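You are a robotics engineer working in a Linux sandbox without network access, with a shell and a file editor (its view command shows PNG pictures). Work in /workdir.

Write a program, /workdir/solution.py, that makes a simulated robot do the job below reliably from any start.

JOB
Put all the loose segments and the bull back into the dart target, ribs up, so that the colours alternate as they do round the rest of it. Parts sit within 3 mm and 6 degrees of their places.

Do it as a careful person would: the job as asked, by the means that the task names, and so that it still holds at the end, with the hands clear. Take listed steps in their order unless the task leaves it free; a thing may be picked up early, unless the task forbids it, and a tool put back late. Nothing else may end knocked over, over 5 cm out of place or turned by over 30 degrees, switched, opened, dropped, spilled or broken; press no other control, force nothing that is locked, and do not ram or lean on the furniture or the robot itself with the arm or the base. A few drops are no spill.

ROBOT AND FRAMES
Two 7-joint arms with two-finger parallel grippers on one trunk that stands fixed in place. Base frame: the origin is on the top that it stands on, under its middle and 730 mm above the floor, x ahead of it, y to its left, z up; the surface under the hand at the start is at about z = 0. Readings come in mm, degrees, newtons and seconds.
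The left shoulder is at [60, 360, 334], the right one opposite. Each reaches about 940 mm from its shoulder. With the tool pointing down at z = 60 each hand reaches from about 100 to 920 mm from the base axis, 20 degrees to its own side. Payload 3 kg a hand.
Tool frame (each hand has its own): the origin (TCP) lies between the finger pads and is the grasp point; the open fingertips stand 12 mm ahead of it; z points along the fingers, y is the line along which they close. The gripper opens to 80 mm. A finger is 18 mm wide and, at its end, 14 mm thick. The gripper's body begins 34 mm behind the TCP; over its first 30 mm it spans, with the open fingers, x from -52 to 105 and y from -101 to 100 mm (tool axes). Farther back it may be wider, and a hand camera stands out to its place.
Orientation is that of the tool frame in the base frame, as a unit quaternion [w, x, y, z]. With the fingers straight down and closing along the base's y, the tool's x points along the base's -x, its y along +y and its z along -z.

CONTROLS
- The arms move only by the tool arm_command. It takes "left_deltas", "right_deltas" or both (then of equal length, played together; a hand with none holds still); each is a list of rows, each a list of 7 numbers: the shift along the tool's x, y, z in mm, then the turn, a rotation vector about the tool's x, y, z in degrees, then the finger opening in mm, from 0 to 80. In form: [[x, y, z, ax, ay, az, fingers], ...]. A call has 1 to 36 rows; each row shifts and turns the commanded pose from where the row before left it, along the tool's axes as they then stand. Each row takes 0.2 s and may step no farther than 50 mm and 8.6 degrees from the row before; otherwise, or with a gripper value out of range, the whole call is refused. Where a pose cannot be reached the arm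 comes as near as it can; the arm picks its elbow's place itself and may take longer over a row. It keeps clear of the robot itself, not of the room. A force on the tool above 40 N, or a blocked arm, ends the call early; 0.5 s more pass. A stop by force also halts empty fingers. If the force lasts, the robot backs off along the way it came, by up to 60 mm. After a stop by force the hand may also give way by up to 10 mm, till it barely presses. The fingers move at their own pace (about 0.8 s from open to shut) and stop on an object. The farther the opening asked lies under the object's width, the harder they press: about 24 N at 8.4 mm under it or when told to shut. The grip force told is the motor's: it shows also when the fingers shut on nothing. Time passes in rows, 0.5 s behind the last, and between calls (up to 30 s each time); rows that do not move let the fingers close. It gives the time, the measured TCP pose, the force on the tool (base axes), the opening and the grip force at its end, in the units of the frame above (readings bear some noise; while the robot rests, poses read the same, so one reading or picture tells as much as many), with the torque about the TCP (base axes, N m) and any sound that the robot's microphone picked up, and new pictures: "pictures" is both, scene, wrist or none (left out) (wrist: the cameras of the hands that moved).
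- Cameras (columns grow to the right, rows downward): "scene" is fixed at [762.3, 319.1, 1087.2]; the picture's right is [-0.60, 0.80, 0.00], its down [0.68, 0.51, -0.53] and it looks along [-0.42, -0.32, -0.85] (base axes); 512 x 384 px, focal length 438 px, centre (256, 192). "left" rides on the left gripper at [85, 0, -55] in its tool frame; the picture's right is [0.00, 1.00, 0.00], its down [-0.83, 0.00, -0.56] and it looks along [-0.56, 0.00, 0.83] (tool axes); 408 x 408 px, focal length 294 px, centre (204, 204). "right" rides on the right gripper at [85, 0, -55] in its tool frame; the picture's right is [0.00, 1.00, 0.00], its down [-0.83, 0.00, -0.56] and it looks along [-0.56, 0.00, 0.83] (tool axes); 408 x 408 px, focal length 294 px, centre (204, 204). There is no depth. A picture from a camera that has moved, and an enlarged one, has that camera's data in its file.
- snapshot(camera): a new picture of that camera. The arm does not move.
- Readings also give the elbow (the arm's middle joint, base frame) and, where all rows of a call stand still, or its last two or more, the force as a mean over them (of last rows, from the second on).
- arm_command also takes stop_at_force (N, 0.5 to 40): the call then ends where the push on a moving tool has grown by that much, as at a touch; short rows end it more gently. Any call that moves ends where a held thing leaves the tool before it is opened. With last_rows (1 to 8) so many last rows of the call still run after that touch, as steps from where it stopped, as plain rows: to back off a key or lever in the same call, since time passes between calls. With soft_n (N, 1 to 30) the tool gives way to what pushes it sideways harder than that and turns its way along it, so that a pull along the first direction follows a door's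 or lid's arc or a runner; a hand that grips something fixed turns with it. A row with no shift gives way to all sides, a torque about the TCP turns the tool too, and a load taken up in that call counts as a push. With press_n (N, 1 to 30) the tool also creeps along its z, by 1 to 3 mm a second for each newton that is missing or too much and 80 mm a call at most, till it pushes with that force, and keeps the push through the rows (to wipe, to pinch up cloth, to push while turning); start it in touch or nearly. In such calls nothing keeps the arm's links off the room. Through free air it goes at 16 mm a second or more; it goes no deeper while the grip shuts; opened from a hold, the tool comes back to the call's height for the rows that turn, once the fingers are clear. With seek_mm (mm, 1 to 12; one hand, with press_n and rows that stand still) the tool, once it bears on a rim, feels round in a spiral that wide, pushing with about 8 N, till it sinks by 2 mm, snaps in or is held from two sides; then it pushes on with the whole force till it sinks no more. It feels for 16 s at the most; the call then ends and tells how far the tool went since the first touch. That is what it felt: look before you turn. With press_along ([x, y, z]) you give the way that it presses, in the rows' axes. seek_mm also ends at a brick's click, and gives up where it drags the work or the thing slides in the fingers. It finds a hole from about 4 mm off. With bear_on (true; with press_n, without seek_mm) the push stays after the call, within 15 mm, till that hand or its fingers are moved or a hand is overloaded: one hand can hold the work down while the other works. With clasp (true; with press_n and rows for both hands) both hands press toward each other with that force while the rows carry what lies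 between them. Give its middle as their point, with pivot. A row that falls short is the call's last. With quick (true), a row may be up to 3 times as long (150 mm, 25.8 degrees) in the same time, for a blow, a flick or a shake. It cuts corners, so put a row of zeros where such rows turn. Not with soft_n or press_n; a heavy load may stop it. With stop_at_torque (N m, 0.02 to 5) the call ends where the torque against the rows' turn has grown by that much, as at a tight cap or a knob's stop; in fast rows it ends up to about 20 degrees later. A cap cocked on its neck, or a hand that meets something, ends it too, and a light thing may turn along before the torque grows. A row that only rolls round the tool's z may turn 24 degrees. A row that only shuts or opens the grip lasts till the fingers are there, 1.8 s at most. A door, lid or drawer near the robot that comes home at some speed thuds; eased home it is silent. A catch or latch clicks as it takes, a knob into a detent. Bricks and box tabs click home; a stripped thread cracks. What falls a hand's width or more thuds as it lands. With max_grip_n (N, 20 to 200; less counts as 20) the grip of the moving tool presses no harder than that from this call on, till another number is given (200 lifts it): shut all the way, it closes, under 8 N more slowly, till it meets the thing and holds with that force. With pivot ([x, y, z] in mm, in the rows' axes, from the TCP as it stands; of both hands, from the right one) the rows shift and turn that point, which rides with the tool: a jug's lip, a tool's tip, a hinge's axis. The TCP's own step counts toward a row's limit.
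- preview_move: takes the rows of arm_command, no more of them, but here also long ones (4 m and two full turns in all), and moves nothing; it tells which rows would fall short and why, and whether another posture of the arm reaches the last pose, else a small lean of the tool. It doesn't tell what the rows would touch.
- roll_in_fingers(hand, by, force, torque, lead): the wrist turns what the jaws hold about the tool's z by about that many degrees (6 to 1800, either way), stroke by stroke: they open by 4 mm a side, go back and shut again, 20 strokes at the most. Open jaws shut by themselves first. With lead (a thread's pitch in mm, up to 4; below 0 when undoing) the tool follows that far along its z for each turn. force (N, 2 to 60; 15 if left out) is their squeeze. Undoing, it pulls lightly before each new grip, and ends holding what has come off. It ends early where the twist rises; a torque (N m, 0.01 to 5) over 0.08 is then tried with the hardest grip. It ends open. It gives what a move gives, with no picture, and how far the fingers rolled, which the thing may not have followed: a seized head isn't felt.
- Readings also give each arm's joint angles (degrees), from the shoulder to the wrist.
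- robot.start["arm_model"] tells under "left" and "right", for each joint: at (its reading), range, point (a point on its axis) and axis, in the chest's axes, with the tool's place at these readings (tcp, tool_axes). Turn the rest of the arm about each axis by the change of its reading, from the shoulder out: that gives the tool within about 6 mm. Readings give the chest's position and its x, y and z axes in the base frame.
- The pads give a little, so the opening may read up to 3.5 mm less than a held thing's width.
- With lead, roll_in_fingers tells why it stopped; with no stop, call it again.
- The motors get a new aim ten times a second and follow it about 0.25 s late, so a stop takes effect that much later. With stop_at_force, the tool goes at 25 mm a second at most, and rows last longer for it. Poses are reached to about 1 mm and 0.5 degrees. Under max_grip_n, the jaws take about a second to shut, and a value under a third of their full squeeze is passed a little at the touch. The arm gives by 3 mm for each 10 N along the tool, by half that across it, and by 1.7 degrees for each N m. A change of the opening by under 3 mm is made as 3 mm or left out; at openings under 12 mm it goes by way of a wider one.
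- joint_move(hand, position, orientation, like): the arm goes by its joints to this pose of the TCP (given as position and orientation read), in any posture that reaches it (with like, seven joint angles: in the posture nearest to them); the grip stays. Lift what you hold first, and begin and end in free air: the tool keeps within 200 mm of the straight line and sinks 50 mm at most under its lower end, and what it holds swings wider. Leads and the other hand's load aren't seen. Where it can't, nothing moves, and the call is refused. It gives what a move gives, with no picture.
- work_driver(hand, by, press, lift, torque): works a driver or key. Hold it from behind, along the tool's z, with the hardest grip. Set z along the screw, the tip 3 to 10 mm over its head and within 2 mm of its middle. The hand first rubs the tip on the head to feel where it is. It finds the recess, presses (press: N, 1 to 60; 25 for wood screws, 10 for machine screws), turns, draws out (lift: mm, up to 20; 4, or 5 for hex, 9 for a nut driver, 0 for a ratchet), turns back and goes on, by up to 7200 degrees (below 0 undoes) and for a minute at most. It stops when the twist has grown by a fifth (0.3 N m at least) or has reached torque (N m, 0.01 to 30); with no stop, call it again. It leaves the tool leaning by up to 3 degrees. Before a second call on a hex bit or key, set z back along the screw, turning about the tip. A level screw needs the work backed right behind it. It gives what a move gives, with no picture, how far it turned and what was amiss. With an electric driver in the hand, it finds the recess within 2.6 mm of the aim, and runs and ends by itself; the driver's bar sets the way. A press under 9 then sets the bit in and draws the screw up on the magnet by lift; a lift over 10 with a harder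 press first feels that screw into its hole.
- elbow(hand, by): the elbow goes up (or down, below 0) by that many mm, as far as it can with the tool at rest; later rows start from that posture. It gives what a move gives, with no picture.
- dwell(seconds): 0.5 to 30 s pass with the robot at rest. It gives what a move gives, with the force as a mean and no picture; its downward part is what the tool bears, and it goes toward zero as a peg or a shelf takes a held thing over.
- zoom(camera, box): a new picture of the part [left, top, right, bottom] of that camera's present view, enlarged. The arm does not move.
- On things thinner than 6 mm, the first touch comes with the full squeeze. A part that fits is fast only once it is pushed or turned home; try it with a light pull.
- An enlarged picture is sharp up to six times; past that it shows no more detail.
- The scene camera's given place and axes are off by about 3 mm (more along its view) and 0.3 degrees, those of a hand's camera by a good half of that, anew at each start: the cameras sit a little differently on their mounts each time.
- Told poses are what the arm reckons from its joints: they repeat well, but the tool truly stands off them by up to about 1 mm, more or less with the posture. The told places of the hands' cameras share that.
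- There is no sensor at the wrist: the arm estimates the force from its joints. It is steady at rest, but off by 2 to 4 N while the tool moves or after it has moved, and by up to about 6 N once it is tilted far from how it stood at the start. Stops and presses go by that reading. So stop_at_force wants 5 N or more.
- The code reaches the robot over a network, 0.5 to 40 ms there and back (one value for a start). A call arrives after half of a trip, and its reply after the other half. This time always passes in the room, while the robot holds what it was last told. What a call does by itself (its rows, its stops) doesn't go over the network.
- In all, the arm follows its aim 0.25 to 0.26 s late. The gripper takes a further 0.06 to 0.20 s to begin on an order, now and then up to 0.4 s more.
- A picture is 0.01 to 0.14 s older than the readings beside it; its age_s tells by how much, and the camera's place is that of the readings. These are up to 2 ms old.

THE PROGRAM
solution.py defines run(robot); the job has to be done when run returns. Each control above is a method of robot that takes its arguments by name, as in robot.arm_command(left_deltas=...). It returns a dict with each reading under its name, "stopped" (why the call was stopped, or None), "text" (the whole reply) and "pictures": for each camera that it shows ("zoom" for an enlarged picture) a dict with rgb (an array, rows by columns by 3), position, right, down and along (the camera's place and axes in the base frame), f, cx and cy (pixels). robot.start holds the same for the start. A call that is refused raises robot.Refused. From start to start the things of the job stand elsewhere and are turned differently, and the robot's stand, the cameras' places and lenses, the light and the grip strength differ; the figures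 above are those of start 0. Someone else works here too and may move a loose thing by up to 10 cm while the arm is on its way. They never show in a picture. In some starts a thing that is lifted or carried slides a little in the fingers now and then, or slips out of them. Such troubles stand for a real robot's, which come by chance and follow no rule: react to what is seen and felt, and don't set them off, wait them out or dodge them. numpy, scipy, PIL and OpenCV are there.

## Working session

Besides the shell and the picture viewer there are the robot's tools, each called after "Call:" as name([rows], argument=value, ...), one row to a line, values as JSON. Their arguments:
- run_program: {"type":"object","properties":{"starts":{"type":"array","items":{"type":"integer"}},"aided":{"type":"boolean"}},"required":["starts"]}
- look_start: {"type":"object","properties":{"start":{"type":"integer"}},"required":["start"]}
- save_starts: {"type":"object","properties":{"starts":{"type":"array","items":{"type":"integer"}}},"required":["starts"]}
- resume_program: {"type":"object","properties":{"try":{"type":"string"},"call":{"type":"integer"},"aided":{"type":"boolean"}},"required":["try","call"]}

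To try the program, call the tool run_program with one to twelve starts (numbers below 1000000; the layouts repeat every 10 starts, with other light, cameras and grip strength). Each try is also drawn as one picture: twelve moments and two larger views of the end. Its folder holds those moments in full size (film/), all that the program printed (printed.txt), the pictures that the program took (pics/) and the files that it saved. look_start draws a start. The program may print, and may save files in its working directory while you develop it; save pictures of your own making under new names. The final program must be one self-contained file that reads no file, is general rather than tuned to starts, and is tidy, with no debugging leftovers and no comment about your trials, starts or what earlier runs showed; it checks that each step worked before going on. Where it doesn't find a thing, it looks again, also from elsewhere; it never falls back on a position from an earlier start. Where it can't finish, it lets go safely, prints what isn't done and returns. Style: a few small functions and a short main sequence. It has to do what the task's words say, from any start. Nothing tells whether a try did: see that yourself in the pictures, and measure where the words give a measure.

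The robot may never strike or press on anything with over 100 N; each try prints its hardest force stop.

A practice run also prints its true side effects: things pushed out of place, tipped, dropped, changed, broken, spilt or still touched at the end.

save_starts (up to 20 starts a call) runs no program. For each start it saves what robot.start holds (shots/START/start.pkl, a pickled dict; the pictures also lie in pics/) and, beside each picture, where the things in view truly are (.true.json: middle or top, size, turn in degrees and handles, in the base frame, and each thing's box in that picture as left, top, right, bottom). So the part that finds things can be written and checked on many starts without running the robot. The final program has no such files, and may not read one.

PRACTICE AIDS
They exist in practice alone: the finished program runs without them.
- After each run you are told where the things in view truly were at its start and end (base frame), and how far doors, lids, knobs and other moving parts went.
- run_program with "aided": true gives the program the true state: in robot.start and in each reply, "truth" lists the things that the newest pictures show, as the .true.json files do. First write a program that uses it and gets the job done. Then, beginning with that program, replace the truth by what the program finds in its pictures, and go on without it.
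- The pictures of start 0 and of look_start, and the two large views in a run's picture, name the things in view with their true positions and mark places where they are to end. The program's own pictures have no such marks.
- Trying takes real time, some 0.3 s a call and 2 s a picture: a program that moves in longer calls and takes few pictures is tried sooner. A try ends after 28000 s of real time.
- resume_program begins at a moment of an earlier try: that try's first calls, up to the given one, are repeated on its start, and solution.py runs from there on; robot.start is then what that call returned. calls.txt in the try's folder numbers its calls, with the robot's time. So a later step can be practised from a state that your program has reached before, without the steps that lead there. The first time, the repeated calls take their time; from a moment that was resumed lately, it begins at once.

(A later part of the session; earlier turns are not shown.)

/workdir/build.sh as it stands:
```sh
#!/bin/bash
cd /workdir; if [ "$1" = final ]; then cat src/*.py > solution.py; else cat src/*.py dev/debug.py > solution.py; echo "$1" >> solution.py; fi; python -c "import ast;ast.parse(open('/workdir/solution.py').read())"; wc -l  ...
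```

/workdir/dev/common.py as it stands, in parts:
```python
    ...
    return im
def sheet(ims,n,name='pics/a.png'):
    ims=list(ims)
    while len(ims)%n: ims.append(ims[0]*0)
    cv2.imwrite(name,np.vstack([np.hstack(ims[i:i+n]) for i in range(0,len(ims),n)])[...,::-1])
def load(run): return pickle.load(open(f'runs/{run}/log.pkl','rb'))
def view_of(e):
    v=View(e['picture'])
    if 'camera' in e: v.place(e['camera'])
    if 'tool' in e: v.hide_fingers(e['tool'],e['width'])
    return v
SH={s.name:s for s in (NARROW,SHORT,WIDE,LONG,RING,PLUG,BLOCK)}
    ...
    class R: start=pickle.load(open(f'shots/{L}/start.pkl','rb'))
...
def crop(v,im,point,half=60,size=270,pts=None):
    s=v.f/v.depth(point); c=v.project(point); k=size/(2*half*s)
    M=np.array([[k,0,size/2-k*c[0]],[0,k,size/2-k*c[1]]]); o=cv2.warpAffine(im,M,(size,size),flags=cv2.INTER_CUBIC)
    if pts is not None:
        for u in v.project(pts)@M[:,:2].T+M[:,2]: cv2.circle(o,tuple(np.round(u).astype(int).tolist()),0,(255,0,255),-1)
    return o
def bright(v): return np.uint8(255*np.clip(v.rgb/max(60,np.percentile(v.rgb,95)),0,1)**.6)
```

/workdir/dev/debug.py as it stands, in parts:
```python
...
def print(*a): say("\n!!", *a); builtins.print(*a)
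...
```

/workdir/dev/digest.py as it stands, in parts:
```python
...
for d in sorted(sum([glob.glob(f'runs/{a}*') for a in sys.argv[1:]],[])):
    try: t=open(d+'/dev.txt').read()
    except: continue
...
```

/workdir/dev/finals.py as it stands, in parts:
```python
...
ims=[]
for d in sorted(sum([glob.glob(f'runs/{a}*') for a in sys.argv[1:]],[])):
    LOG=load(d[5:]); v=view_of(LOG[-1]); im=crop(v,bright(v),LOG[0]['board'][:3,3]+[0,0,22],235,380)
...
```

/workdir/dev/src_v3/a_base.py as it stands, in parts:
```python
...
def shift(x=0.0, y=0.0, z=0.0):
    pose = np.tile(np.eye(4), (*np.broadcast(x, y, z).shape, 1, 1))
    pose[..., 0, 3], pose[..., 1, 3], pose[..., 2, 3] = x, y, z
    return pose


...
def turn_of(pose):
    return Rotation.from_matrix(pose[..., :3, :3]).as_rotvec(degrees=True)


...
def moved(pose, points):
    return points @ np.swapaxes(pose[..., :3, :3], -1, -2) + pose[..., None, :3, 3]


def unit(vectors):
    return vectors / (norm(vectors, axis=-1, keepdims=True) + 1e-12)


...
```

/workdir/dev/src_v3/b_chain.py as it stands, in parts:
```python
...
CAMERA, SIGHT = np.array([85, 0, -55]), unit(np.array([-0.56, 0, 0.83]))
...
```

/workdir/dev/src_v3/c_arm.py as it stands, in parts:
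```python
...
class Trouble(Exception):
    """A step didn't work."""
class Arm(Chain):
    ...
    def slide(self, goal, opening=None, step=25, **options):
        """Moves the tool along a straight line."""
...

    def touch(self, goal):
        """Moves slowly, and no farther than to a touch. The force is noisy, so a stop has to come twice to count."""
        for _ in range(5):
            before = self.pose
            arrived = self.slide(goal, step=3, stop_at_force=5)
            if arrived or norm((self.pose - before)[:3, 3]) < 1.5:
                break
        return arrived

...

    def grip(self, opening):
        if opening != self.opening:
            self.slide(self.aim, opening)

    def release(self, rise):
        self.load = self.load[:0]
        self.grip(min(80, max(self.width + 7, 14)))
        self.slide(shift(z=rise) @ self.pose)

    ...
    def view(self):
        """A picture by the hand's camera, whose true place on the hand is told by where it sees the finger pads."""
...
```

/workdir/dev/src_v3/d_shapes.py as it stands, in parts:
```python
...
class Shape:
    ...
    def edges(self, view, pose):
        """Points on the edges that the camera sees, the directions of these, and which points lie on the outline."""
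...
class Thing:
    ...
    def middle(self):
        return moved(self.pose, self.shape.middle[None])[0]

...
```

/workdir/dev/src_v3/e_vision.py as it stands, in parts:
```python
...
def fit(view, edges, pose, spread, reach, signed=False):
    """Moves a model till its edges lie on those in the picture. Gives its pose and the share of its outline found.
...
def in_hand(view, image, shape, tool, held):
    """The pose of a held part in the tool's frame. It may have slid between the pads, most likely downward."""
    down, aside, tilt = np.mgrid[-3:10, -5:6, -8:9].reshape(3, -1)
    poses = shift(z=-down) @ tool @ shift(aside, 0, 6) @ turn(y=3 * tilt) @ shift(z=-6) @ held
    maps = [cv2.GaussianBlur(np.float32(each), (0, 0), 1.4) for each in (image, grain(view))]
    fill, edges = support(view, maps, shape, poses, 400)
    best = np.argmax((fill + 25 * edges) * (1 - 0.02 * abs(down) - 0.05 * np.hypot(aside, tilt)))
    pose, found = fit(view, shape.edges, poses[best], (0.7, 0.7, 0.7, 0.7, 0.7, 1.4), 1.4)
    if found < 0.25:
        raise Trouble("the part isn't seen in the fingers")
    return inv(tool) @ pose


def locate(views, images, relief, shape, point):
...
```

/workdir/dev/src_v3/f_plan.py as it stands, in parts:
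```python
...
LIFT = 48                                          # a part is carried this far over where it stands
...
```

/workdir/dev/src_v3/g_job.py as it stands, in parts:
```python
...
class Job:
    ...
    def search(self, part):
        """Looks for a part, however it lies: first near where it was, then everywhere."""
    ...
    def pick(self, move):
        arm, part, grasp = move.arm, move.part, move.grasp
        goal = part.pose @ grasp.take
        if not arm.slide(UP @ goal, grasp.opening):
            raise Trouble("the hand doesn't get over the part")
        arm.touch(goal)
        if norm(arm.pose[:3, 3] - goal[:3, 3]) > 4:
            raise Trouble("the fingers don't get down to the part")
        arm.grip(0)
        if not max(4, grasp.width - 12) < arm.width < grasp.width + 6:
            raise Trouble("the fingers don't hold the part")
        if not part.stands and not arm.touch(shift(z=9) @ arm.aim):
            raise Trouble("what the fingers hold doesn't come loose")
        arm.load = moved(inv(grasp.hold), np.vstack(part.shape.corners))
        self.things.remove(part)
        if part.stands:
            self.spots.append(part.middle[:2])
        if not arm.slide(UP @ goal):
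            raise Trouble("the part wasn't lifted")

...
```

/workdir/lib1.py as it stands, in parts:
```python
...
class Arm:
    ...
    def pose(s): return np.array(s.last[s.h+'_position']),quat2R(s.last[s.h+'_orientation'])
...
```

```bash
cd /workdir && sed -n 368,378p runs/026_start35/calls_dev.txt | cut -c1-300; grep -n "^37[0-4] " runs/026_start35/calls_dev.txt | cut -c1-300; echo; grep -E "^(33[6-9]|34[0-9]) " runs/026_start30/calls_dev.txt | cut -c1-330; echo;  grep -E "^(10[5-9]|11[0-9]) " runs/026_start39/calls_dev.txt | cut -c1-330
```

```text
432 762.3 l arm_command {} goal [ 350.6  159.3   67.7  -47.9 -147.3  -11.1] miss [-0.9  0.7  0.1] 0.3 q [ 32.7  13.    2.  146.5  -1.4  46.3   0.2] F [-0.1, 0.3, 0.6] w 0.0 
433 764.0 l arm_command {'stop_at_force': 5} goal [ 350.6  159.3   52.7  -47.9 -147.3  -11.1] miss [-0.1 -0.3  6.3] 0.3 q [ 32.6  14.6   2.1 146.2  -1.5  45.    0.3] F [-1.5, 0.9, 1.6] w 0.0 stopped in row 6 (left hand): the force on the tool changed by as much
434 765.0 l arm_command {'stop_at_force': 5} goal [ 350.6  159.3   52.7  -47.9 -147.3  -11.1] miss [ 0.1 -0.4  6.3] 0.3 q [ 32.6  14.6   2.1 146.1  -1.5  45.1   0.3] F [0.4, 0.1, -0.3] w 0.0 stopped in row 2 (left hand): the force on the tool changed by as much
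435 765.9 l arm_command {} goal [ 350.6  159.3   97.7  -47.9 -147.3  -11.1] miss [-0.5  1.   0.2] 0.5 q [ 32.2   8.3   2.5 146.5  -1.1  51.6  -0.7] F [-0.3, 1.2, -0.8] w 0.0 
436 776.4 l arm_command {} goal [ 350.6  159.3   97.7  -47.9 -147.3  -11.1] miss [-0.5  0.8 -0.1] 0.6 q [ 32.3   8.4   2.5 146.4  -1.2  51.6  -0.7] F [-0.3, 1.2, -0.7] w 79.6 
437 778.1 l joint_move {} goal [ 356.4  338.5   79.6   -6.3 -145.6   -1.5] miss [-0.3  0.4  0.1] 0.3 q [  2.7   9.1   1.3 150.9  -0.2  54.2  -0.7] F [-0.9, -1.0, 1.3] w 79.6 
438 779.6 l joint_move {} goal [ 275.8  466.3   68.2   31.9 -134.8   12.6] miss [ 0.1 -0.1 -0.4] 0.2 q [-26.6  10.    0.2 155.2   0.4  56.8  -0.1] F [0.0, 0.2, 2.1] w 79.6 
439 781.1 l joint_move {} goal [ 161.7  513.2   63.7   64.9 -116.4   30.3] miss [-0.3 -0.1 -0.5] 0.3 q [-55.9  10.8  -1.2 159.6   1.5  59.5  -0.1] F [1.1, 1.8, 1.1] w 79.6 
441 782.7 l arm_command {} goal [ 161.3  512.3   63.7   64.3 -116.7   30. ] miss [ 0.2  0.6 -0.6] 0.1 q [-55.7  10.8  -1.2 159.6   1.1  59.4  -0.1] F [0.4, 1.4, 0.6] w 59.6 
442 786.6 l arm_command {'stop_at_force': 5} goal [ 161.3  512.3   15.7   64.3 -116.7   30. ] miss [ 0.5  1.2 -0.2] 0.1 q [-55.4  21.6  -1.3 156.9   1.6  51.5  -0.6] F [-1.5, 1.7, 3.8] w 59.6 
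443 788.0 l arm_command {} goal [ 161.3  512.3   15.7   64.3 -116.7   30. ] miss [ 0.5  1.2 -0.2] 0.1 q [-55.4  21.6  -1.3 156.9   1.6  51.5  -0.6] F [-1.4, 1.7, 3.8] w 47.6 
318:370 649.0 r arm_command {} goal [ 457.9 -185.9   77.    45.2  174.2    0. ] miss [ 0.3 -0.4 -0.5] 0.3 q [ 23.6  12.8  -0.1 149.3  -0.4  18.   53.2] F [0.0, 1.1, 1.3] w 20.0 
319:371 652.7 r arm_command {'stop_at_force': 5} goal [ 457.9 -185.9   29.    45.2  174.2    0. ] miss [-0.3 -0.4 -0.4] 0.3 q [ 23.7  21.6  -0.1 147.5  -0.4  11.   53.2] F [-0.9, 1.2, 1.7] w 20.0 
320:372 653.6 r arm_command {} goal [ 457.9 -185.9   29.    45.2  174.2    0. ] miss [-0.4 -0.4 -0.4] 0.3 q [ 23.7  21.6  -0.1 147.5  -0.4  11.   53.2] F [-1.0, 1.3, 1.6] w 14.4 
321:373 654.5 r arm_command {} goal [ 457.9 -185.9   29.    45.2  174.2    0. ] miss [-0.4 -0.4 -0.5] 0.3 q [ 23.7  21.6  -0.1 147.5  -0.4  11.   53.2] F [-1.0, 1.2, 1.6] w 21.6 
322:374 655.9 r arm_command {} goal [ 457.5 -186.3  108.5   45.6  174.1   -0.4] miss [-0.3 -0.3  0.1] 0.1 q [ 23.8   7.   -0.2 150.1  -0.4  23.   53.2] F [-0.2, 1.0, 0.0] w 21.6 

336 491.8 r joint_move {} goal [ 398.2 -189.7   85.   179.5   14.     0. ] miss [0.2 0.3 0.2] 0.1 q [  24.6    5.2    2.   159.7   -1.    15.  -161.2] F [-0.3, -0.7, 1.6] w 40.3 
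338 492.8 r arm_command {} goal [ 401.6 -189.8   68.9 -179.2  -14.3   -3.4] miss [-0.2  0.3  0.3] 0.2 q [  25.4    8.9    0.5  159.9   -4.4    9.  -158.9] F [-1.2, 0.5, 2.2] w 40.3 
339 494.9 r arm_command {'stop_at_force': 5} goal [ 401.6 -189.8   38.9 -179.2  -14.3   -3.4] miss [ 0.5  1.1 12.5] 0.1 q [  25.7   12.9   -0.1  159.    -5.6    6.  -157.9] F [0.1, 1.2, 1.5] w 40.3 stopped in row 8 (right hand): the force on the tool changed by as muc
340 495.9 r arm_command {'stop_at_force': 5} goal [ 401.6 -189.8   38.9 -179.2  -14.3   -3.4] miss [ 0.6  0.8 12.5] 0.1 q [  25.6   12.9    0.   159.    -5.7    6.  -157.9] F [-0.3, 0.3, 1.4] w 40.3 stopped in row 2 (right hand): the force on the tool changed by as muc
341 513.0 r arm_command {'seek_mm': 4} goal [ 402.2 -189.    51.4 -179.2  -14.2   -3.4] miss [ 2.4 -1.5 -0.6] 3.0 q [  22.9   13.3    1.5  158.6   -8.6    6.  -159.1] F [-0.7, 2.5, 7.0] w 40.0 
342 513.9 r arm_command {} goal [ 404.6 -190.5   86.9 -178.9  -18.9   -3.6] miss [-0.9 -0.7 -1.6] 0.2 q [  19.9    5.6    5.4  160.1   -5.1   12.2 -161.7] F [1.5, 0.2, 1.9] w 40.0 
344 515.0 r arm_command {} goal [ 401.  -190.    67.9 -179.1  -14.3   -6.9] miss [-0.1 -0.4 -1.9] 0.2 q [  24.1    9.7    0.1  160.8  -12.3    5.4 -152.5] F [-0.2, -0.7, 1.9] w 40.0 
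345 517.1 r arm_command {'stop_at_force': 5} goal [ 401.  -190.    37.9 -179.1  -14.3   -6.9] miss [-0.3 -1.2 13.1] 0.2 q [  25.8   13.1   -2.1  160.1  -14.4    2.7 -150.8] F [-0.2, -0.2, 2.4] w 40.0 stopped in row 8 (right hand): the force on the tool changed by as muc
346 518.0 r arm_command {'stop_at_force': 5} goal [ 401.  -190.    37.9 -179.1  -14.3   -6.9] miss [-0.3 -1.2 13.1] 0.2 q [  25.8   13.1   -2.1  160.1  -14.4    2.7 -150.8] F [-0.2, -0.2, 3.0] w 40.0 stopped in row 2 (right hand): the force on the tool changed by as muc
347 521.8 r arm_command {'seek_mm': 4} goal [ 400.7 -191.2   51.  -179.   -14.    -6.8] miss [ -0.9   1.6 -14.1] 0.0 q [  27.6   16.3   -3.8  159.2  -15.5    0.3 -149.5] F [0.9, -1.1, 3.2] w 40.0 stopped in row 3 (right hand): the force on the tool passed its limit 
348 522.5 r arm_command {} goal [ 399.8 -189.6   36.9 -179.   -14.    -6.8] miss [-0.3  0.1  0. ] 0.1 q [  27.4   16.3   -3.6  159.3  -15.5    0.3 -149.5] F [-0.1, 0.4, 0.6] w 44.1 stopped in row 1 (right hand): the force on the tool passed its limit 
349 523.7 r arm_command {} goal [ 399.5 -189.5   54.9 -179.   -14.    -6.6] miss [ 0.2 -0.2  0.7] 0.0 q [  24.7   12.1   -0.8  160.3  -14.8    3.6 -150.4] F [-0.1, -0.4, -0.2] w 47.0 

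105 159.3 l joint_move {} goal [ 250.  -212.4   87.4  105.8  123.9  -19.6] miss [ 0.3 -0.3  0.2] 0.2 q [ 64.6  28.7   7.4 128.7   6.7   2.  -17.4] F [1.2, 1.2, 0.1] w 23.1 
107 160.3 l arm_command {} goal [ 249.4 -212.4   71.4  107.3  123.4  -20.1] miss [-0.4 -0.   0.6] 0.1 q [ 63.1  31.1   8.9 127.9   6.4   1.  -18.7] F [1.6, -0.1, -1.1] w 23.1 
108 162.4 l arm_command {'stop_at_force': 5} goal [ 249.4 -212.4   41.4  107.3  123.4  -20.1] miss [-0.1  0.6 13.2] 0.2 q [ 63.   33.6   8.8 127.2   6.2  -0.8 -18.8] F [-0.1, -0.6, 0.4] w 23.1 stopped in row 8 (left hand): the force on the tool changed by as much
109 163.4 l arm_command {'stop_at_force': 5} goal [ 249.4 -212.4   41.4  107.3  123.4  -20.1] miss [ 0.1  0.2 12.7] 0.1 q [ 63.   33.7   8.8 127.1   6.1  -0.8 -18.7] F [-0.4, -0.1, 0.5] w 23.1 stopped in row 3 (left hand): the force on the tool changed by as much
110 180.6 l arm_command {'seek_mm': 4} goal [ 249.5 -212.2   54.1  107.3  123.2  -20.1] miss [-0.1 -6.3 -6.1] 1.7 q [ 67.4  34.9   4.8 125.5   5.2  -0.2 -16.5] F [7.4, 3.5, 6.4] w 23.1 
111 181.5 l arm_command {} goal [ 249.4 -218.5   89.4  107.2  123.1  -17.7] miss [-4.6 -0.1 -3.8] 0.6 q [ 67.1  29.2   5.4 127.2   5.1   4.1 -16.1] F [0.8, -1.0, 0.0] w 23.1 
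113 183.1 l arm_command {} goal [ 249.2 -210.4   70.8   96.5  112.8  -34. ] miss [ 0.7 -0.9  0.5] 0.2 q [ 49.7  37.7  20.7 133.1   0.9 -25.1 -19.7] F [-0.4, -0.3, -0.6] w 23.1 
114 185.1 l arm_command {'stop_at_force': 5} goal [ 249.2 -210.4   40.8   96.5  112.8  -34. ] miss [ 0.6 -1.3 13.7] 0.4 q [ 50.3  40.5  20.  131.8   0.8 -26.5 -20.2] F [1.1, -0.1, -1.6] w 23.1 stopped in row 8 (left hand): the force on the tool changed by as much
115 186.1 l arm_command {'stop_at_force': 5} goal [ 249.2 -210.4   40.8   96.5  112.8  -34. ] miss [ 0.6 -1.1 12.9] 0.4 q [ 50.3  40.6  20.  131.8   0.7 -26.6 -20.3] F [0.0, -0.8, -0.7] w 23.1 stopped in row 2 (left hand): the force on the tool changed by as much
116 189.7 l arm_command {'seek_mm': 4} goal [ 249.8 -211.5   53.7   96.3  112.6  -33.8] miss [ -0.5   0.1 -12.5] 1.6 q [ 52.4  42.   18.5 130.8   2.7 -26.5 -20.4] F [-0.4, -0.7, 0.0] w 23.1 stopped in row 3 (left hand): the force on the tool passed its limit a
117 190.6 l arm_command {} goal [ 249.3 -211.4   41.2   95.8  114.2  -32.5] miss [ 0.2  0.5 -0.4] 0.2 q [ 52.4  42.1  18.5 130.8   2.7 -26.8 -20.4] F [0.9, -0.5, -0.7] w 30.2 
118 191.3 l arm_command {} goal [ 249.5 -210.9   58.8   95.7  114.1  -32.6] miss [ 0.6  0.3 -0.2] 0.1 q [ 51.8  39.1  19.1 132.2   2.8 -25.4 -19.9] F [-0.3, -0.7, -0.2] w 30.2 
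119 192.4 l arm_command {} goal [ 249.9 -212.9   57.4  106.   123.7  -19.6] miss [ 1.   0.5 -0.2] 0.2 q [ 64.5  33.3   7.7 127.1   8.7  -0.9 -19.5] F [0.0, 0.3, -1.3] w 30.2 
```

```bash
cd /workdir && cat dev/common.py && cat > dev/bias.py <<'E'
import re,glob,sys,numpy as np
from scipy.spatial.transform import Rotation as R
rows=[]
for d in sorted(sum([glob.glob(f'runs/{a}*') for a in sys.argv[1:]],[])):
    C={}
    for l in open(d+'/calls_dev.txt'):
        m=re.match(r'(\d+) (\S+) (\w) (\w+) (\{.*?\}) goal \[(.*?)\] miss \[(.*?)\] (\S+) q \[(.*?)\] F \[(.*?)\] w (\S+) ?(.*)',l)
        C[int(m[1])]=dict(arm=m[3],k=m[5],goal=np.array(m[6].split(),float),miss=np.array(m[7].split(),float),w=float(m[11]),F=np.array(m[10].split(','),float),q=np.array(m[9].split(),float))
    ks=sorted(C)
    starts=[(int(m[1]),m[2],m[3]) for m in re.finditer(r'\[v\d+ t\d+ c(\d+)\] (.*?) at .*?(\n|RELAY)',open(d+'/dev.txt').read())]
    for (a,name,kind),(b,_,_) in zip(starts,starts[1:]+[(99999,0,0)]):
        if kind=='RELAY': continue
        cs=[C[k] for k in ks if a<k<=b]
        t=[i for i,c in enumerate(cs) if 'stop_at' in c['k']]
        if not t: continue
        t=[i for i in t if np.linalg.norm(cs[i]['goal'][:2]-cs[t[0]]['goal'][:2])>20 and cs[i]['w']>4]
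        if not t: continue
        c=cs[t[0]]; pre=cs[t[0]-1]
        x=R.from_rotvec(c['goal'][3:],degrees=True).as_matrix()[:,0][:2]; x/=np.linalg.norm(x); A=np.array([x,[-x[1],x[0]]])
        s=next((e for e in cs[t[0]:t[0]+4] if 'seek' in e['k']),None)
        fin=(s['goal'][:3]+s['miss']-c['goal'][:3]) if s else c['miss']
        rows.append((d[-2:],name,c['arm'],A@pre['miss'][:2],A@c['miss'][:2],c['miss'][2],s is not None,A@fin[:2],fin[2]))
np.set_printoptions(precision=2,suppress=True)
pre=np.array([r[3] for r in rows]); at=np.array([r[4] for r in rows]); sk=np.array([r[6] for r in rows]); fin=np.array([r[7] for r in rows]); fz=np.array([r[8] for r in rows])
print(len(rows),'seeks',sk.sum())
print('pre miss',pre.mean(0),pre.std(0)); print('miss at contact (seek)',at[sk].mean(0),at[sk].std(0),'none',at[~sk].mean(0),at[~sk].std(0))
ok=sk&(fz<3); print('final (seek ok)',ok.sum(),fin[ok].mean(0),fin[ok].std(0))
for n in sorted({r[1].split(' ',1)[1] for r in rows}):
    i=np.array([r[1].endswith(n) for r in rows]); print(n,i.sum(),(i&sk).sum(),'final',fin[i&ok].mean(0),fin[i&ok].std(0),'all',fin[i&(fz<3)].mean(0))
for st in sorted({(r[0],r[2]) for r in rows}):
    i=np.array([(r[0],r[2])==st for r in rows]); print(st,i.sum(),(i&sk).sum(),'all',fin[i&(fz<3)].mean(0))
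import matplotlib; matplotlib.use('Agg'); import matplotlib.pyplot as P
f,a=P.subplots(1,2,figsize=(12,6)); a[0].plot(*at[sk].T,'r.',*at[~sk].T,'g.'); a[1].plot(*fin[ok].T,'r.',*fin[~sk].T,'g.')
for b in a: b.grid(); b.axis([-4,4,-4,4])
f.savefig('pics/a.png',dpi=70)
E
python dev/bias.py 026 025
```

```text
import pickle,json,glob,time,sys,os
exec(''.join(open(f).read() for f in sorted(glob.glob('src/*.py'))))
np.set_printoptions(precision=2,suppress=True,linewidth=200)
def truth(L):
    out={}
    for s in (L%10,L%10+10):
        for f in glob.glob(f'shots/{s}/pics/*.true.json'):
            for t in json.load(open(f))['things']: out[tuple(np.round(np.array(t['centre'][:2])/8))]=t
    return list(out.values())
def draw(view,items,scale=1):
    im=cv2.resize(np.clip(view.rgb*(150/max(60,np.percentile(view.rgb,85))),0,255).astype(np.uint8),None,fx=scale,fy=scale,interpolation=cv2.INTER_CUBIC)
    for pts,col in items:
        for u in view.project(pts[view.lookup(view.free,pts)>0]): cv2.circle(im,tuple(np.round((u+.5)*scale-.5).astype(int).tolist()),0 if scale<2 else 1,col,-1)
    return im
def sheet(ims,n,name='pics/a.png'):
    ims=list(ims)
    while len(ims)%n: ims.append(ims[0]*0)
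    cv2.imwrite(name,np.vstack([np.hstack(ims[i:i+n]) for i in range(0,len(ims),n)])[...,::-1])
def load(run): return pickle.load(open(f'runs/{run}/log.pkl','rb'))
def view_of(e):
    v=View(e['picture'])
    if 'camera' in e: v.place(e['camera'])
    if 'tool' in e: v.hide_fingers(e['tool'],e['width'])
    return v
SH={s.name:s for s in (NARROW,SHORT,WIDE,LONG,RING,PLUG,BLOCK)}
def job_of(L):
    class R: start=pickle.load(open(f'shots/{L}/start.pkl','rb'))
    S=pickle.load(open('dev/scenes.pkl','rb'))[L]; j=Job(R); j.board=S['board']
    A=sum(sectors(j.board),[]); j.cells=[c for c in A if any(n==c.shape.name and apart(p,c.pose)<2 for n,_,p in S['cells'])]; j.fixed=[c for c in A if c not in j.cells]; T=truth(L)
    j.things=[Thing(SH[n],c,p,1) for n,c,p in S['things']]
    j.things=[t for t in j.things if t.shape.round or min(norm(t.middle[:2]-g['centre'][:2]) for g in T)<15]
    for a in j.arms: a.q=PARKED
    return j
def case(I):
    views=[view_of(e) for e in I['entries']]
    known=[Thing(SH[n],c,p) for k in ('fixed','filled','things') for n,c,p in I['known'][k]]
    return views,known,SH[I['shape']]
def crop(v,im,point,half=60,size=270,pts=None):
    s=v.f/v.depth(point); c=v.project(point); k=size/(2*half*s)
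    M=np.array([[k,0,size/2-k*c[0]],[0,k,size/2-k*c[1]]]); o=cv2.warpAffine(im,M,(size,size),flags=cv2.INTER_CUBIC)
    if pts is not None:
        for u in v.project(pts)@M[:,:2].T+M[:,2]: cv2.circle(o,tuple(np.round(u).astype(int).tolist()),0,(255,0,255),-1)
    return o
def bright(v): return np.uint8(255*np.clip(v.rgb/max(60,np.percentile(v.rgb,95)),0,1)**.6)
217 seeks 70
pre miss [ 0. -0.] [0.36 0.35]
miss at contact (seek) [0.06 0.02] [0.43 0.35] none [-0.2  -0.02] [0.35 0.29]
final (seek ok) 65 [-1.33  0.02] [0.74 0.57]
bull plug 12 7 final [-1.92 -0.11] [1.06 0.48] all [-1.48 -0.08]
bull ring 12 7 final [-0.81  0.08] [0.61 0.5 ] all [-0.46  0.09]
long ring segment 48 11 final [-1.07  0.33] [0.65 0.9 ] all [-0.41  0.08]
narrow segment 49 14 final [-1.48 -0.07] [0.76 0.56] all [-0.6  -0.01]
short ring segment 48 22 final [-1.3  -0.01] [0.57 0.4 ] all [-0.89 -0.01]
wide segment 48 9 final [-1.29 -0.08] [0.51 0.23] all [-0.34 -0.03]
('28', 'l') 8 2 all [-0.66 -0.13]
('28', 'r') 10 1 all [-0.34  0.12]
('30', 'l') 7 1 all [-0.19  0.1 ]
('30', 'r') 11 4 all [-0.62 -0.08]
('31', 'l') 9 4 all [-0.59 -0.07]
('31', 'r') 9 4 all [-0.7   0.19]
('32', 'l') 9 5 all [-0.82  0.07]
('32', 'r') 9 1 all [-0.3 -0. ]
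('33', 'l') 8 2 all [-0.43  0.06]
('33', 'r') 10 3 all [-0.41  0.  ]
('34', 'l') 11 4 all [-0.46  0.05]
('34', 'r') 7 4 all [-0.42 -0.25]
('35', 'l') 6 2 all [-0.4   0.14]
('35', 'r') 12 6 all [-1.08  0.07]
('36', 'l') 10 2 all [-0.4  -0.11]
('36', 'r') 8 4 all [-0.88  0.01]
('37', 'l') 13 2 all [-0.77 -0.07]
('37', 'r') 5 0 all [-0.18 -0.11]
('38', 'l') 10 5 all [-1.07  0.31]
('38', 'r') 9 4 all [-0.64 -0.  ]
('39', 'l') 12 3 all [-0.52 -0.04]
('39', 'r') 6 1 all [-0.   -0.15]
('46', 'l') 10 2 all [-0.45  0.06]
('46', 'r') 8 4 all [-1.23 -0.01]Traceback (most recent call last):
  File "/workdir/dev/bias.py", line 32, in <module>
    import matplotlib; matplotlib.use('Agg'); import matplotlib.pyplot as P
    ^^^^^^^^^^^^^^^^^
ModuleNotFoundError: No module named 'matplotlib'
```

```bash
cd /workdir && cat dev/mkheld.py dev/heldtest.py; python - <<'E'
import pickle,glob
for d in sorted(glob.glob('runs/0*/log.pkl')):
    try:
        L=pickle.load(open(d,'rb'))
    except Exception as e: print(d,'x'); continue
    T=L[0].get('truth') if L else None
    n=sum(v is not None for v in T.values()) if T else 0
    if n: print(d,n, [v for v in T.values() if v][-3][:2] if isinstance([v for v in T.values() if v][-3],list) else str([v for v in T.values() if v][-3])[:600])
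E
```

```text
exec(open('dev/common.py').read())
C=[]
for f in sorted(glob.glob('runs/*/log.pkl')):
    LOG=pickle.load(open(f,'rb'))
    if not isinstance(LOG,list) or not isinstance(LOG[0],dict) or 'survey' not in LOG[0] or 'board' not in LOG[0]: print('skip',f); continue
    board=LOG[0]['board']; A=sum(sectors(board),[]); S=LOG[0]['survey']
    if not isinstance(S,dict): print('skip2',f); continue
    cells=[c for c in A if any(n==c.shape.name and apart(p,c.pose)<2 for n,_,p in S['cells'])]
    mine=[]; pending=[]
    for i,e in enumerate(LOG):
        F=[x for x in e.get('fits',[]) if x[0] in SH]
        if 'held' in e: h=e['held']
        elif F and 'tool' in e and e['width']<60 and 'camera' in e: x=F[0]; h=(x[0],inv(e['tool'])@x[1],inv(e['tool'])@x[2])
        else: continue
        d={k:e[k] for k in ('picture','tool','width','camera','arm')}; d.update(held=h,id=(f[5:-8],i),board=board); P=e['tool']@h[2]
        goal=[c for c in A if c.shape.name==h[0] and apart(c.pose,P)<12]
        d['over']=bool(goal)
        if goal and goal[0] not in cells: cells.append(goal[0])
        d['known']=[(c.shape.name,c.colour,c.pose) for c in A if c not in cells]; pending.append(d)
        if goal:
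            for p in pending[-2:]:
                if p['held'][0]==h[0]: p['colour']=goal[0].colour; C.append(p)
            pending=[]; cells.remove(goal[0])
pickle.dump(C,open('dev/held.pkl','wb')); print(len(C),sum(c['over'] for c in C))
exec(open('dev/common.py').read())
C=pickle.load(open('dev/held.pkl','rb'))
D,X,A=np.mgrid[-3:10,-5:6,-8:9].reshape(3,-1)
def error(sh,p,b):
    pts=np.array([[0,0,0],[0,0,20.]]) if sh.round else sh.corners[0]
    return norm(moved(p,pts)-moved(b,pts),axis=1).max()
def prepare(e):
    v=view_of(e); known=[Thing(SH[n],c,p) for n,c,p in e['known']]
    return v,evidence(v,e['colour'],e['board'],known)
if __name__=='__main__':
  rng=np.random.default_rng(0); out=[]; t0=time.time()
  PAR=[(kd,k,d) for kd in (.02,.035) for k in (.03,.05) for d in (0,1,2)]
  for e in C[::2]+C[1::4]:
    if e['id'] in (('019_start28',15),('022_start28',25),('022_start28',26),('022_start28',27)): continue
    v,im=prepare(e); n,a,b=e['held']; sh=SH[n]; T=e['tool']; maps=[cv2.GaussianBlur(np.float32(m),(0,0),1.4) for m in (im,grain(v))]
    for pert in (0,1,2):
        P=inv(T)@shift(z=-rng.uniform(2,7))@T@shift(rng.normal(0,.5),0,6)@turn(y=rng.normal(0,1 if pert==1 else 10))@shift(z=-6)
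        h=inv(P)@b if pert else a
        poses=shift(z=-D)@T@shift(X,0,6)@turn(y=3*A)@shift(z=-6)@h
        fill,edges=support(v,maps,sh,poses,400); er=[]; cache={}
        for kd,k,d in PAR:
            i=np.argmax((fill+25*edges)*(1-kd*abs(D)-k*np.hypot(X,A))/v.depth(poses[:,:3,3])**d)
            if i not in cache:
                p,s=fit(v,sh.edges,poses[i],(.7,.7,.7,.7,.7,1.4),1.4); cache[i]=(error(sh,inv(T)@p,b),s)
            er.append(cache[i])
        out.append((e['id'],n,e['colour'],e['over'],pert,np.array(er)))
  pickle.dump(out,open('/tmp/ht.pkl','wb'))
  for i,par in enumerate(PAR):
    print(par,*[np.percentile([o[5][i,0] for o in out if o[4]==pert],[50,90,97,100]) for pert in (0,1,2)])
runs/020_start20/log.pkl 1039 [{'name': 'narrow segment', 'centre': [336.0, -200.0, 21.0], 'size': [30.0, 79.0, 26.0], 'yaw': 99.0, 'tilt': 0, 'foot_top_z': [8.0, 34.0]}, {'name': 'short ring segment', 'centre': [298.0, -139.0, 21.0], 'size': [35.0, 16.0, 26.0], 'yaw': 63.0, 'tilt': 0, 'foot_top_z': [8.0, 34.0]}]
runs/020_start21/log.pkl 2128 [{'name': 'narrow segment', 'centre': [292.0, -111.0, 21.0], 'size': [30.0, 79.0, 26.0], 'yaw': 63.0, 'tilt': 0, 'foot_top_z': [8.0, 34.0]}, {'name': 'short ring segment', 'centre': [237.0, -157.0, 21.0], 'size': [35.0, 16.0, 26.0], 'yaw': 99.0, 'tilt': 0, 'foot_top_z': [8.0, 34.0]}]
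```

```bash
cd /workdir && cat > dev/bias2.py <<'E'
exec(open('dev/common.py').read())
import re
rows=[]
for d in sorted(sum([glob.glob(f'runs/{a}*') for a in sys.argv[1:]],[])):
    LOG=load(d[5:]); board=LOG[0]['board']; txt=open(d+'/dev.txt').read()
    for blk in txt.split('\n[v')[1:]:
        v0=int(blk.split()[0]); line=blk.split('\n')[0]
        if 'RELAY' in line or '| B' not in line or line.count('| B')>1 or 'SLID' in line: continue
        es=[e for e in LOG[v0:v0+3]]
        if len(es)<3 or 'held' not in es[1] or not es[2]['fits']: continue
        e=es[2]; tool=e['tool']; x=unit(tool[:3,0]*[1,1,0]); A=np.array([x,np.cross([0,0,1],x),[0,0,1]])
        n,planned,_=es[1]['held']; held=e['held'][2]; sh=SH[n]
        P=A@((tool@held)[:3,3]-(tool@planned)[:3,3]); Pt=A@(tool@planned)[:3,:3]@turn_of(inv(planned)@held)
        cell=(tool@planned@shift(z=-LIFT))[:3,3]; b=e['fits'][0][2]
        B=A@(moved(b@inv(board),cell[None])[0]-cell); Bt=A@turn_of(b@inv(board))
        m=re.search(r'SEEK \[(.*?)\]',line); s=A@np.array(m[1].split(),float) if m else np.zeros(3)
        mount=inv(tool)@e['camera']
        rows.append(dict(run=d[-2:],arm=e['arm'],n=n,P=P,Pt=Pt,B=B,Bt=Bt,s=s,seek=bool(m),lean=np.degrees(np.arcsin(tool[2,0])),w=e['width'],mount=mount[:3,3]-CAMERA,e=e,planned=planned,board=board,A=A,cell=cell))
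if __name__=='__main__':
    G=lambda k:np.array([r[k] for r in rows])
    print(len(rows))
    for k in ('P','Pt','B','Bt','mount'): print(k,G(k).mean(0),G(k).std(0),'seek',G(k)[G('seek')].mean(0),'none',G(k)[~G('seek')].mean(0))
    for key in sorted({(r['n'],round(r['w']/4)*4) for r in rows}):
        i=np.array([(r['n'],round(r['w']/4)*4)==key for r in rows]); print(key,i.sum(),G('seek')[i].sum(),'P',G('P')[i].mean(0),G('P')[i].std(0),'Pt',G('Pt')[i].mean(0),G('Pt')[i].std(0),'B',G('B')[i].mean(0),'s',G('s')[i].mean(0))
    X=np.c_[np.ones(len(rows)),G('P')[:,[0,2]],G('Pt')[:,1],G('B')[:,[0,2]],G('lean')/10,G('mount')[:,[0,2]]]; y=G('s')[:,0]
    c=np.linalg.lstsq(X,y,rcond=None)[0]; r=y-X@c; print('1 Px Pz Pty Bx Bz lean mx mz',c,np.sqrt(np.diag(inv(X.T@X)))*r.std(),y.std(),r.std())
E
python dev/bias2.py 026 025
```

```text
204
P [-0.69  0.01 -0.49] [0.76 0.27 0.72] seek [-1.18  0.03 -0.7 ] none [-0.48  0.   -0.4 ]
Pt [0.   0.37 0.08] [0.35 0.93 0.68] seek [ 0.    0.7  -0.03] none [0.01 0.23 0.13]
B [0.63 0.07 0.94] [1.33 1.22 0.51] seek [1.11 0.25 0.82] none [ 0.43 -0.01  1.  ]
Bt [0.01 0.07 0.  ] [0.11 0.14 0.19] seek [ 0.    0.09 -0.02] none [0.01 0.06 0.02]
mount [ 0.81  0.19 -0.46] [1.78 0.91 2.19] seek [ 1.01 -0.01 -0.71] none [ 0.72  0.28 -0.35]
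('bull plug', 16) 11 7 P [-1.42 -0.03 -0.56] [0.66 0.18 0.58] Pt [ 0.05  1.62 -0.02] [0.32 1.13 0.07] B [ 0.74 -0.34  0.92] s [-1.23 -0.07 -0.79]
('bull ring', 40) 8 5 P [-1.01 -0.02 -0.89] [0.94 0.1  0.64] Pt [-0.04  0.66 -0.07] [0.18 1.44 0.16] B [0.41 0.32 0.81] s [-0.51  0.05 -1.05]
('long ring segment', 8) 17 3 P [-0.6   0.   -0.73] [0.73 0.29 0.86] Pt [0.   0.4  0.33] [0.47 0.76 0.89] B [ 0.64 -0.14  0.96] s [-0.16  0.17 -0.06]
('long ring segment', 20) 29 7 P [-0.75 -0.02 -0.26] [0.5  0.13 0.62] Pt [0.04 0.62 0.15] [0.12 0.91 0.3 ] B [1.09 0.12 0.92] s [-0.22  0.02 -0.18]
('narrow segment', 24) 48 13 P [-0.73  0.08 -0.5 ] [0.82 0.39 0.68] Pt [0.01 0.54 0.12] [0.48 0.86 0.4 ] B [0.58 0.28 0.88] s [-0.4  -0.02 -0.29]
('short ring segment', 8) 46 21 P [-0.83  0.02 -0.73] [0.68 0.29 0.7 ] Pt [-0.05  0.08 -0.  ] [0.33 0.71 1.18] B [ 0.56 -0.05  0.91] s [-0.58  0.01 -0.62]
('wide segment', 8) 24 3 P [-0.19 -0.05 -0.42] [0.62 0.15 0.65] Pt [-0.04 -0.21  0.07] [0.17 0.63 0.24] B [ 0.67 -0.21  1.06] s [-0.19 -0.01 -0.15]
('wide segment', 24) 21 3 P [-0.36 -0.01  0.02] [0.73 0.14 0.64] Pt [ 0.12  0.14 -0.01] [0.3  0.65 0.35] B [0.26 0.35 1.1 ] s [-0.13 -0.02 -0.1 ]
1 Px Pz Pty Bx Bz lean mx mz [-0.    0.32  0.2  -0.01  0.01 -0.17  0.18  0.06  0.06] [0.13 0.07 0.06 0.05 0.03 0.1  0.04 0.05 0.04] 0.7199445190655293 0.5866811978306394
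```

```bash
cd /workdir && cat > dev/t.py <<'E'
import sys; sys.argv=['x','026_start34','026_start38']; __name__='x'
exec(open('dev/bias2.py').read())
ims=[]; seen=set()
for r in rows:
    key=(r['n'],round(r['w']/4))
    if key in seen: continue
    seen.add(key); e=r['e']; v=view_of(e); sh=SH[r['n']]; pose=e['tool']@e['held'][2]
    pts=moved(pose,sh.edges(v,pose)[0])
    ims.append(crop(v,bright(v),moved(pose,sh.middle[None])[0],30,400,pts))
sheet(ims,4)
E
python dev/t.py
```

```text
(no output)
```

View /workdir/pics/a.png

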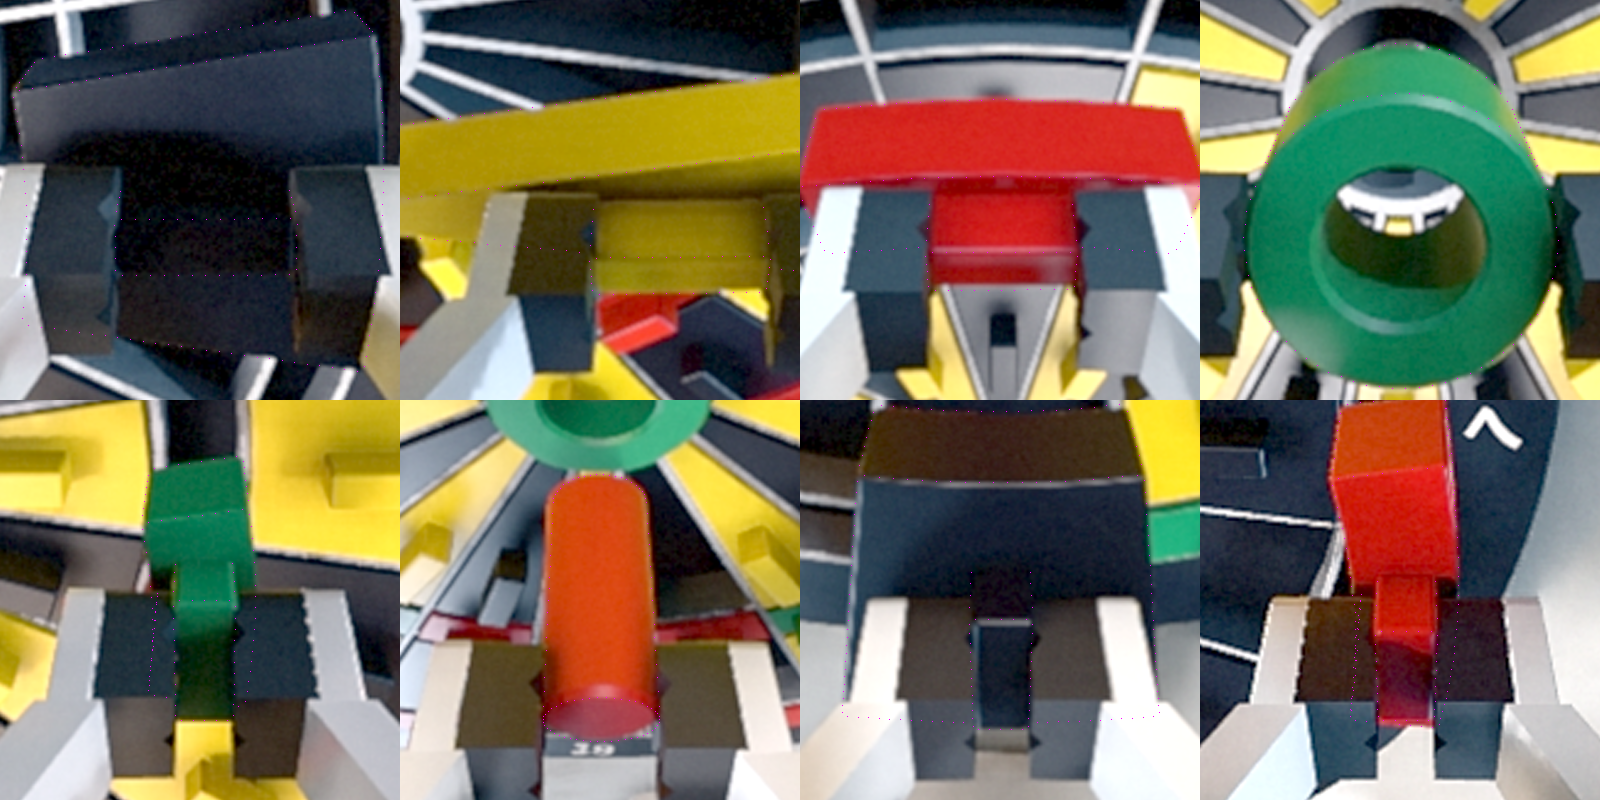

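```bash
cd /workdir && cat > dev/t.py <<'E'
import sys; sys.argv=['x','026','025']; __name__='x'
exec(open('dev/bias2.py').read())
G=lambda k:np.array([r[k] for r in rows])
orig={s.name:list(s.prisms) for s in SH.values()}
def inset(o,b):
    run=unit(np.roll(o,-1,0)-o); n=np.c_[run[:,1],-run[:,0]]; m=unit(n+np.roll(n,1,0)); return o-b*m/ (m*n).sum(1,keepdims=True)
for r in rows: r['v']=view_of(r['e'])
for b,bz in ((0,0),(.1,.1),(.2,.2),(.3,.3),(.1,.3),(0,.4)):
    for s in SH.values(): s.prisms=[(inset(o,b),lo+bz*(lo==0),hi-bz) for o,lo,hi in orig[s.name]]
    for r in rows:
        e=r['e']; sh=SH[r['n']]; T=e['tool']; p=T@r['planned']
        if norm(r['P'])>3: p=T@e['held'][2]
        for _ in range(2): p,f=fit(r['v'],sh.edges,p,(.7,.7,.7,.7,.7,1.4),1.4)
        r['Q']=r['A']@(p[:3,3]-(T@r['planned'])[:3,3]); r['f']=f
    Q=G('Q'); need=G('s')[:,0]+Q[:,0]-G('P')[:,0]
    print(b,bz,'Q',Q.mean(0),Q.std(0),'found',G('f').mean().round(3),'rest seek',need[G('seek')].mean().round(2),need[G('seek')].std().round(2),'none',need[~G('seek')].mean().round(2),need[~G('seek')].std().round(2))
    print('   ',*[f"{k[0][:6]}{k[1]} {Q[i].mean(0)[[0,2]]}" for k in sorted({(r['n'],round(r['w']/4)*4) for r in rows}) for i in [np.array([(r['n'],round(r['w']/4)*4)==k for r in rows])]])
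E
python dev/t.py
```

```text
0 0 Q [-0.36  0.01 -0.22] [0.77 0.27 0.71] found 0.743 rest seek -0.81 0.98 none 0.27 0.29
    bull p16 [-0.77 -0.25] bull r40 [-0.32 -0.3 ] long r8 [ 0.03 -0.1 ] long r20 [-0.6  -0.21] narrow24 [-0.48 -0.33] short 8 [-0.34 -0.23] wide s8 [-0.12 -0.39] wide s24 [-0.17  0.19]
0.1 0.1 Q [-0.    0.01  0.1 ] [0.76 0.27 0.73] found 0.757 rest seek -0.43 0.93 none 0.61 0.31
    bull p16 [-0.46 -0.01] bull r40 [0.06 0.1 ] long r8 [0.41 0.24] long r20 [-0.23 -0.02] narrow24 [-0.05  0.  ] short 8 [-0.03  0.06] wide s8 [0.2  0.03] wide s24 [0.12 0.64]
0.2 0.2 Q [0.38 0.01 0.45] [0.74 0.27 0.73] found 0.761 rest seek 0.03 0.92 none 0.96 0.36
    bull p16 [-0.    0.34] bull r40 [0.43 0.5 ] long r8 [0.74 0.55] long r20 [0.18 0.2 ] narrow24 [0.4  0.37] short 8 [0.33 0.38] wide s8 [0.52 0.44] wide s24 [0.43 1.08]
0.3 0.3 Q [0.75 0.01 0.78] [0.72 0.28 0.77] found 0.755 rest seek 0.46 0.9 none 1.31 0.46
    bull p16 [0.36 0.6 ] bull r40 [0.83 0.91] long r8 [0.98 0.75] long r20 [0.64 0.5 ] narrow24 [0.85 0.73] short 8 [0.7  0.72] wide s8 [0.76 0.75] wide s24 [0.76 1.53]
0.1 0.3 Q [0.23 0.02 0.31] [0.73 0.28 0.72] found 0.763 rest seek -0.09 0.94 none 0.8 0.37
    bull p16 [-0.05  0.33] bull r40 [0.36 0.46] long r8 [0.57 0.42] long r20 [-0.04  0.  ] narrow24 [0.3  0.27] short 8 [0.17 0.27] wide s8 [0.33 0.22] wide s24 [0.28 0.89]
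0 0.4 Q [0.09 0.02 0.17] [0.73 0.3  0.72] found 0.761 rest seek -0.2 0.93 none 0.65 0.4
    bull p16 [-0.14  0.31] bull r40 [0.13 0.32] long r8 [0.39 0.25] long r20 [-0.27 -0.2 ] narrow24 [0.23 0.15] short 8 [0.04 0.18] wide s8 [ 0.14 -0.02] wide s24 [0.15 0.7 ]
```

```bash
cd /workdir && python - <<'E'
import re
def sub(f,a,b):
    s=open(f).read(); assert s.count(a)==1,(f,a,s.count(a)); open(f,'w').write(s.replace(a,b))
sub('src/e_vision.py','''        raise Trouble("the part isn't seen in the fingers")
    return inv(tool) @ pose
''','''        raise Trouble("the part isn't seen in the fingers")
    nearer = 0.01 * (view.eye - pose[:3, 3])       # its bevelled edges make a part look smaller, so farther off
    return inv(tool) @ shift(*nearer) @ pose
''')
sub('src/c_arm.py','''    def grip(self, opening):
        if opening != self.opening:
            self.slide(self.aim, opening)
''','''    def grip(self, opening):
        """Sets the fingers, and waits till they are there or rest on something."""
        for _ in range(4 if opening != self.opening else 0):
            before = self.width
            self.slide(self.aim, opening)
            if min(abs(self.width - opening), abs(self.width - before)) < 1.5:
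                break
''')
sub('src/c_arm.py','def touch(self, goal):','def touch(self, goal, step=3):')
sub('src/c_arm.py','step=3, stop_at_force=5','step=step, stop_at_force=5')
sub('src/g_job.py','''            arm.touch(goal)
            if 2 <''','''            arm.touch(goal, step=1)
            if 2 <''')
E
./build.sh "CAP=2400"; grep -h "arm_command {} " runs/026_*/calls_dev.txt | awk '{print $NF}' | sort -n | uniq -c | sort -k1 -n -r | head -30 | tr '\n' ';'
```

```text
1475 solution.py
    361 0.0;    120 80.0;    111 7.2;     92 14.2;     86 30.2;     84 23.2;     73 14.0;     68 7.0;     57 14.4;     49 19.2;     47 29.9;     39 23.0;     34 22.9;     33 79.8;     32 26.2;     32 26.0;     30 30.4;     29 7.4;     24 19.0;     22 79.6;     22 6.9;     20 23.1;     20 21.6;     19 19.8;     18 79.5;     17 20.2;     16 15.0;     15 23.4;     14 36.0;     14 20.0;
```

```bash
cd /workdir && python - <<'E'
def sub(f,a,b):
    s=open(f).read(); assert s.count(a)==1,(f,a,s.count(a)); open(f,'w').write(s.replace(a,b))
sub('src/c_arm.py','''        for _ in range(4 if opening != self.opening else 0):
            before = self.width
            self.slide(self.aim, opening)
            if min(abs(self.width - opening), abs(self.width - before)) < 1.5:
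                break
''','''        expected = opening
        for _ in range(4 if opening != self.opening else 0):
            self.slide(self.aim, opening)
            if abs(self.width - expected) < 1.5:
                break
            expected = self.width
''')
E
./build.sh "CAP=2400"
```

```text
1476 solution.py
```

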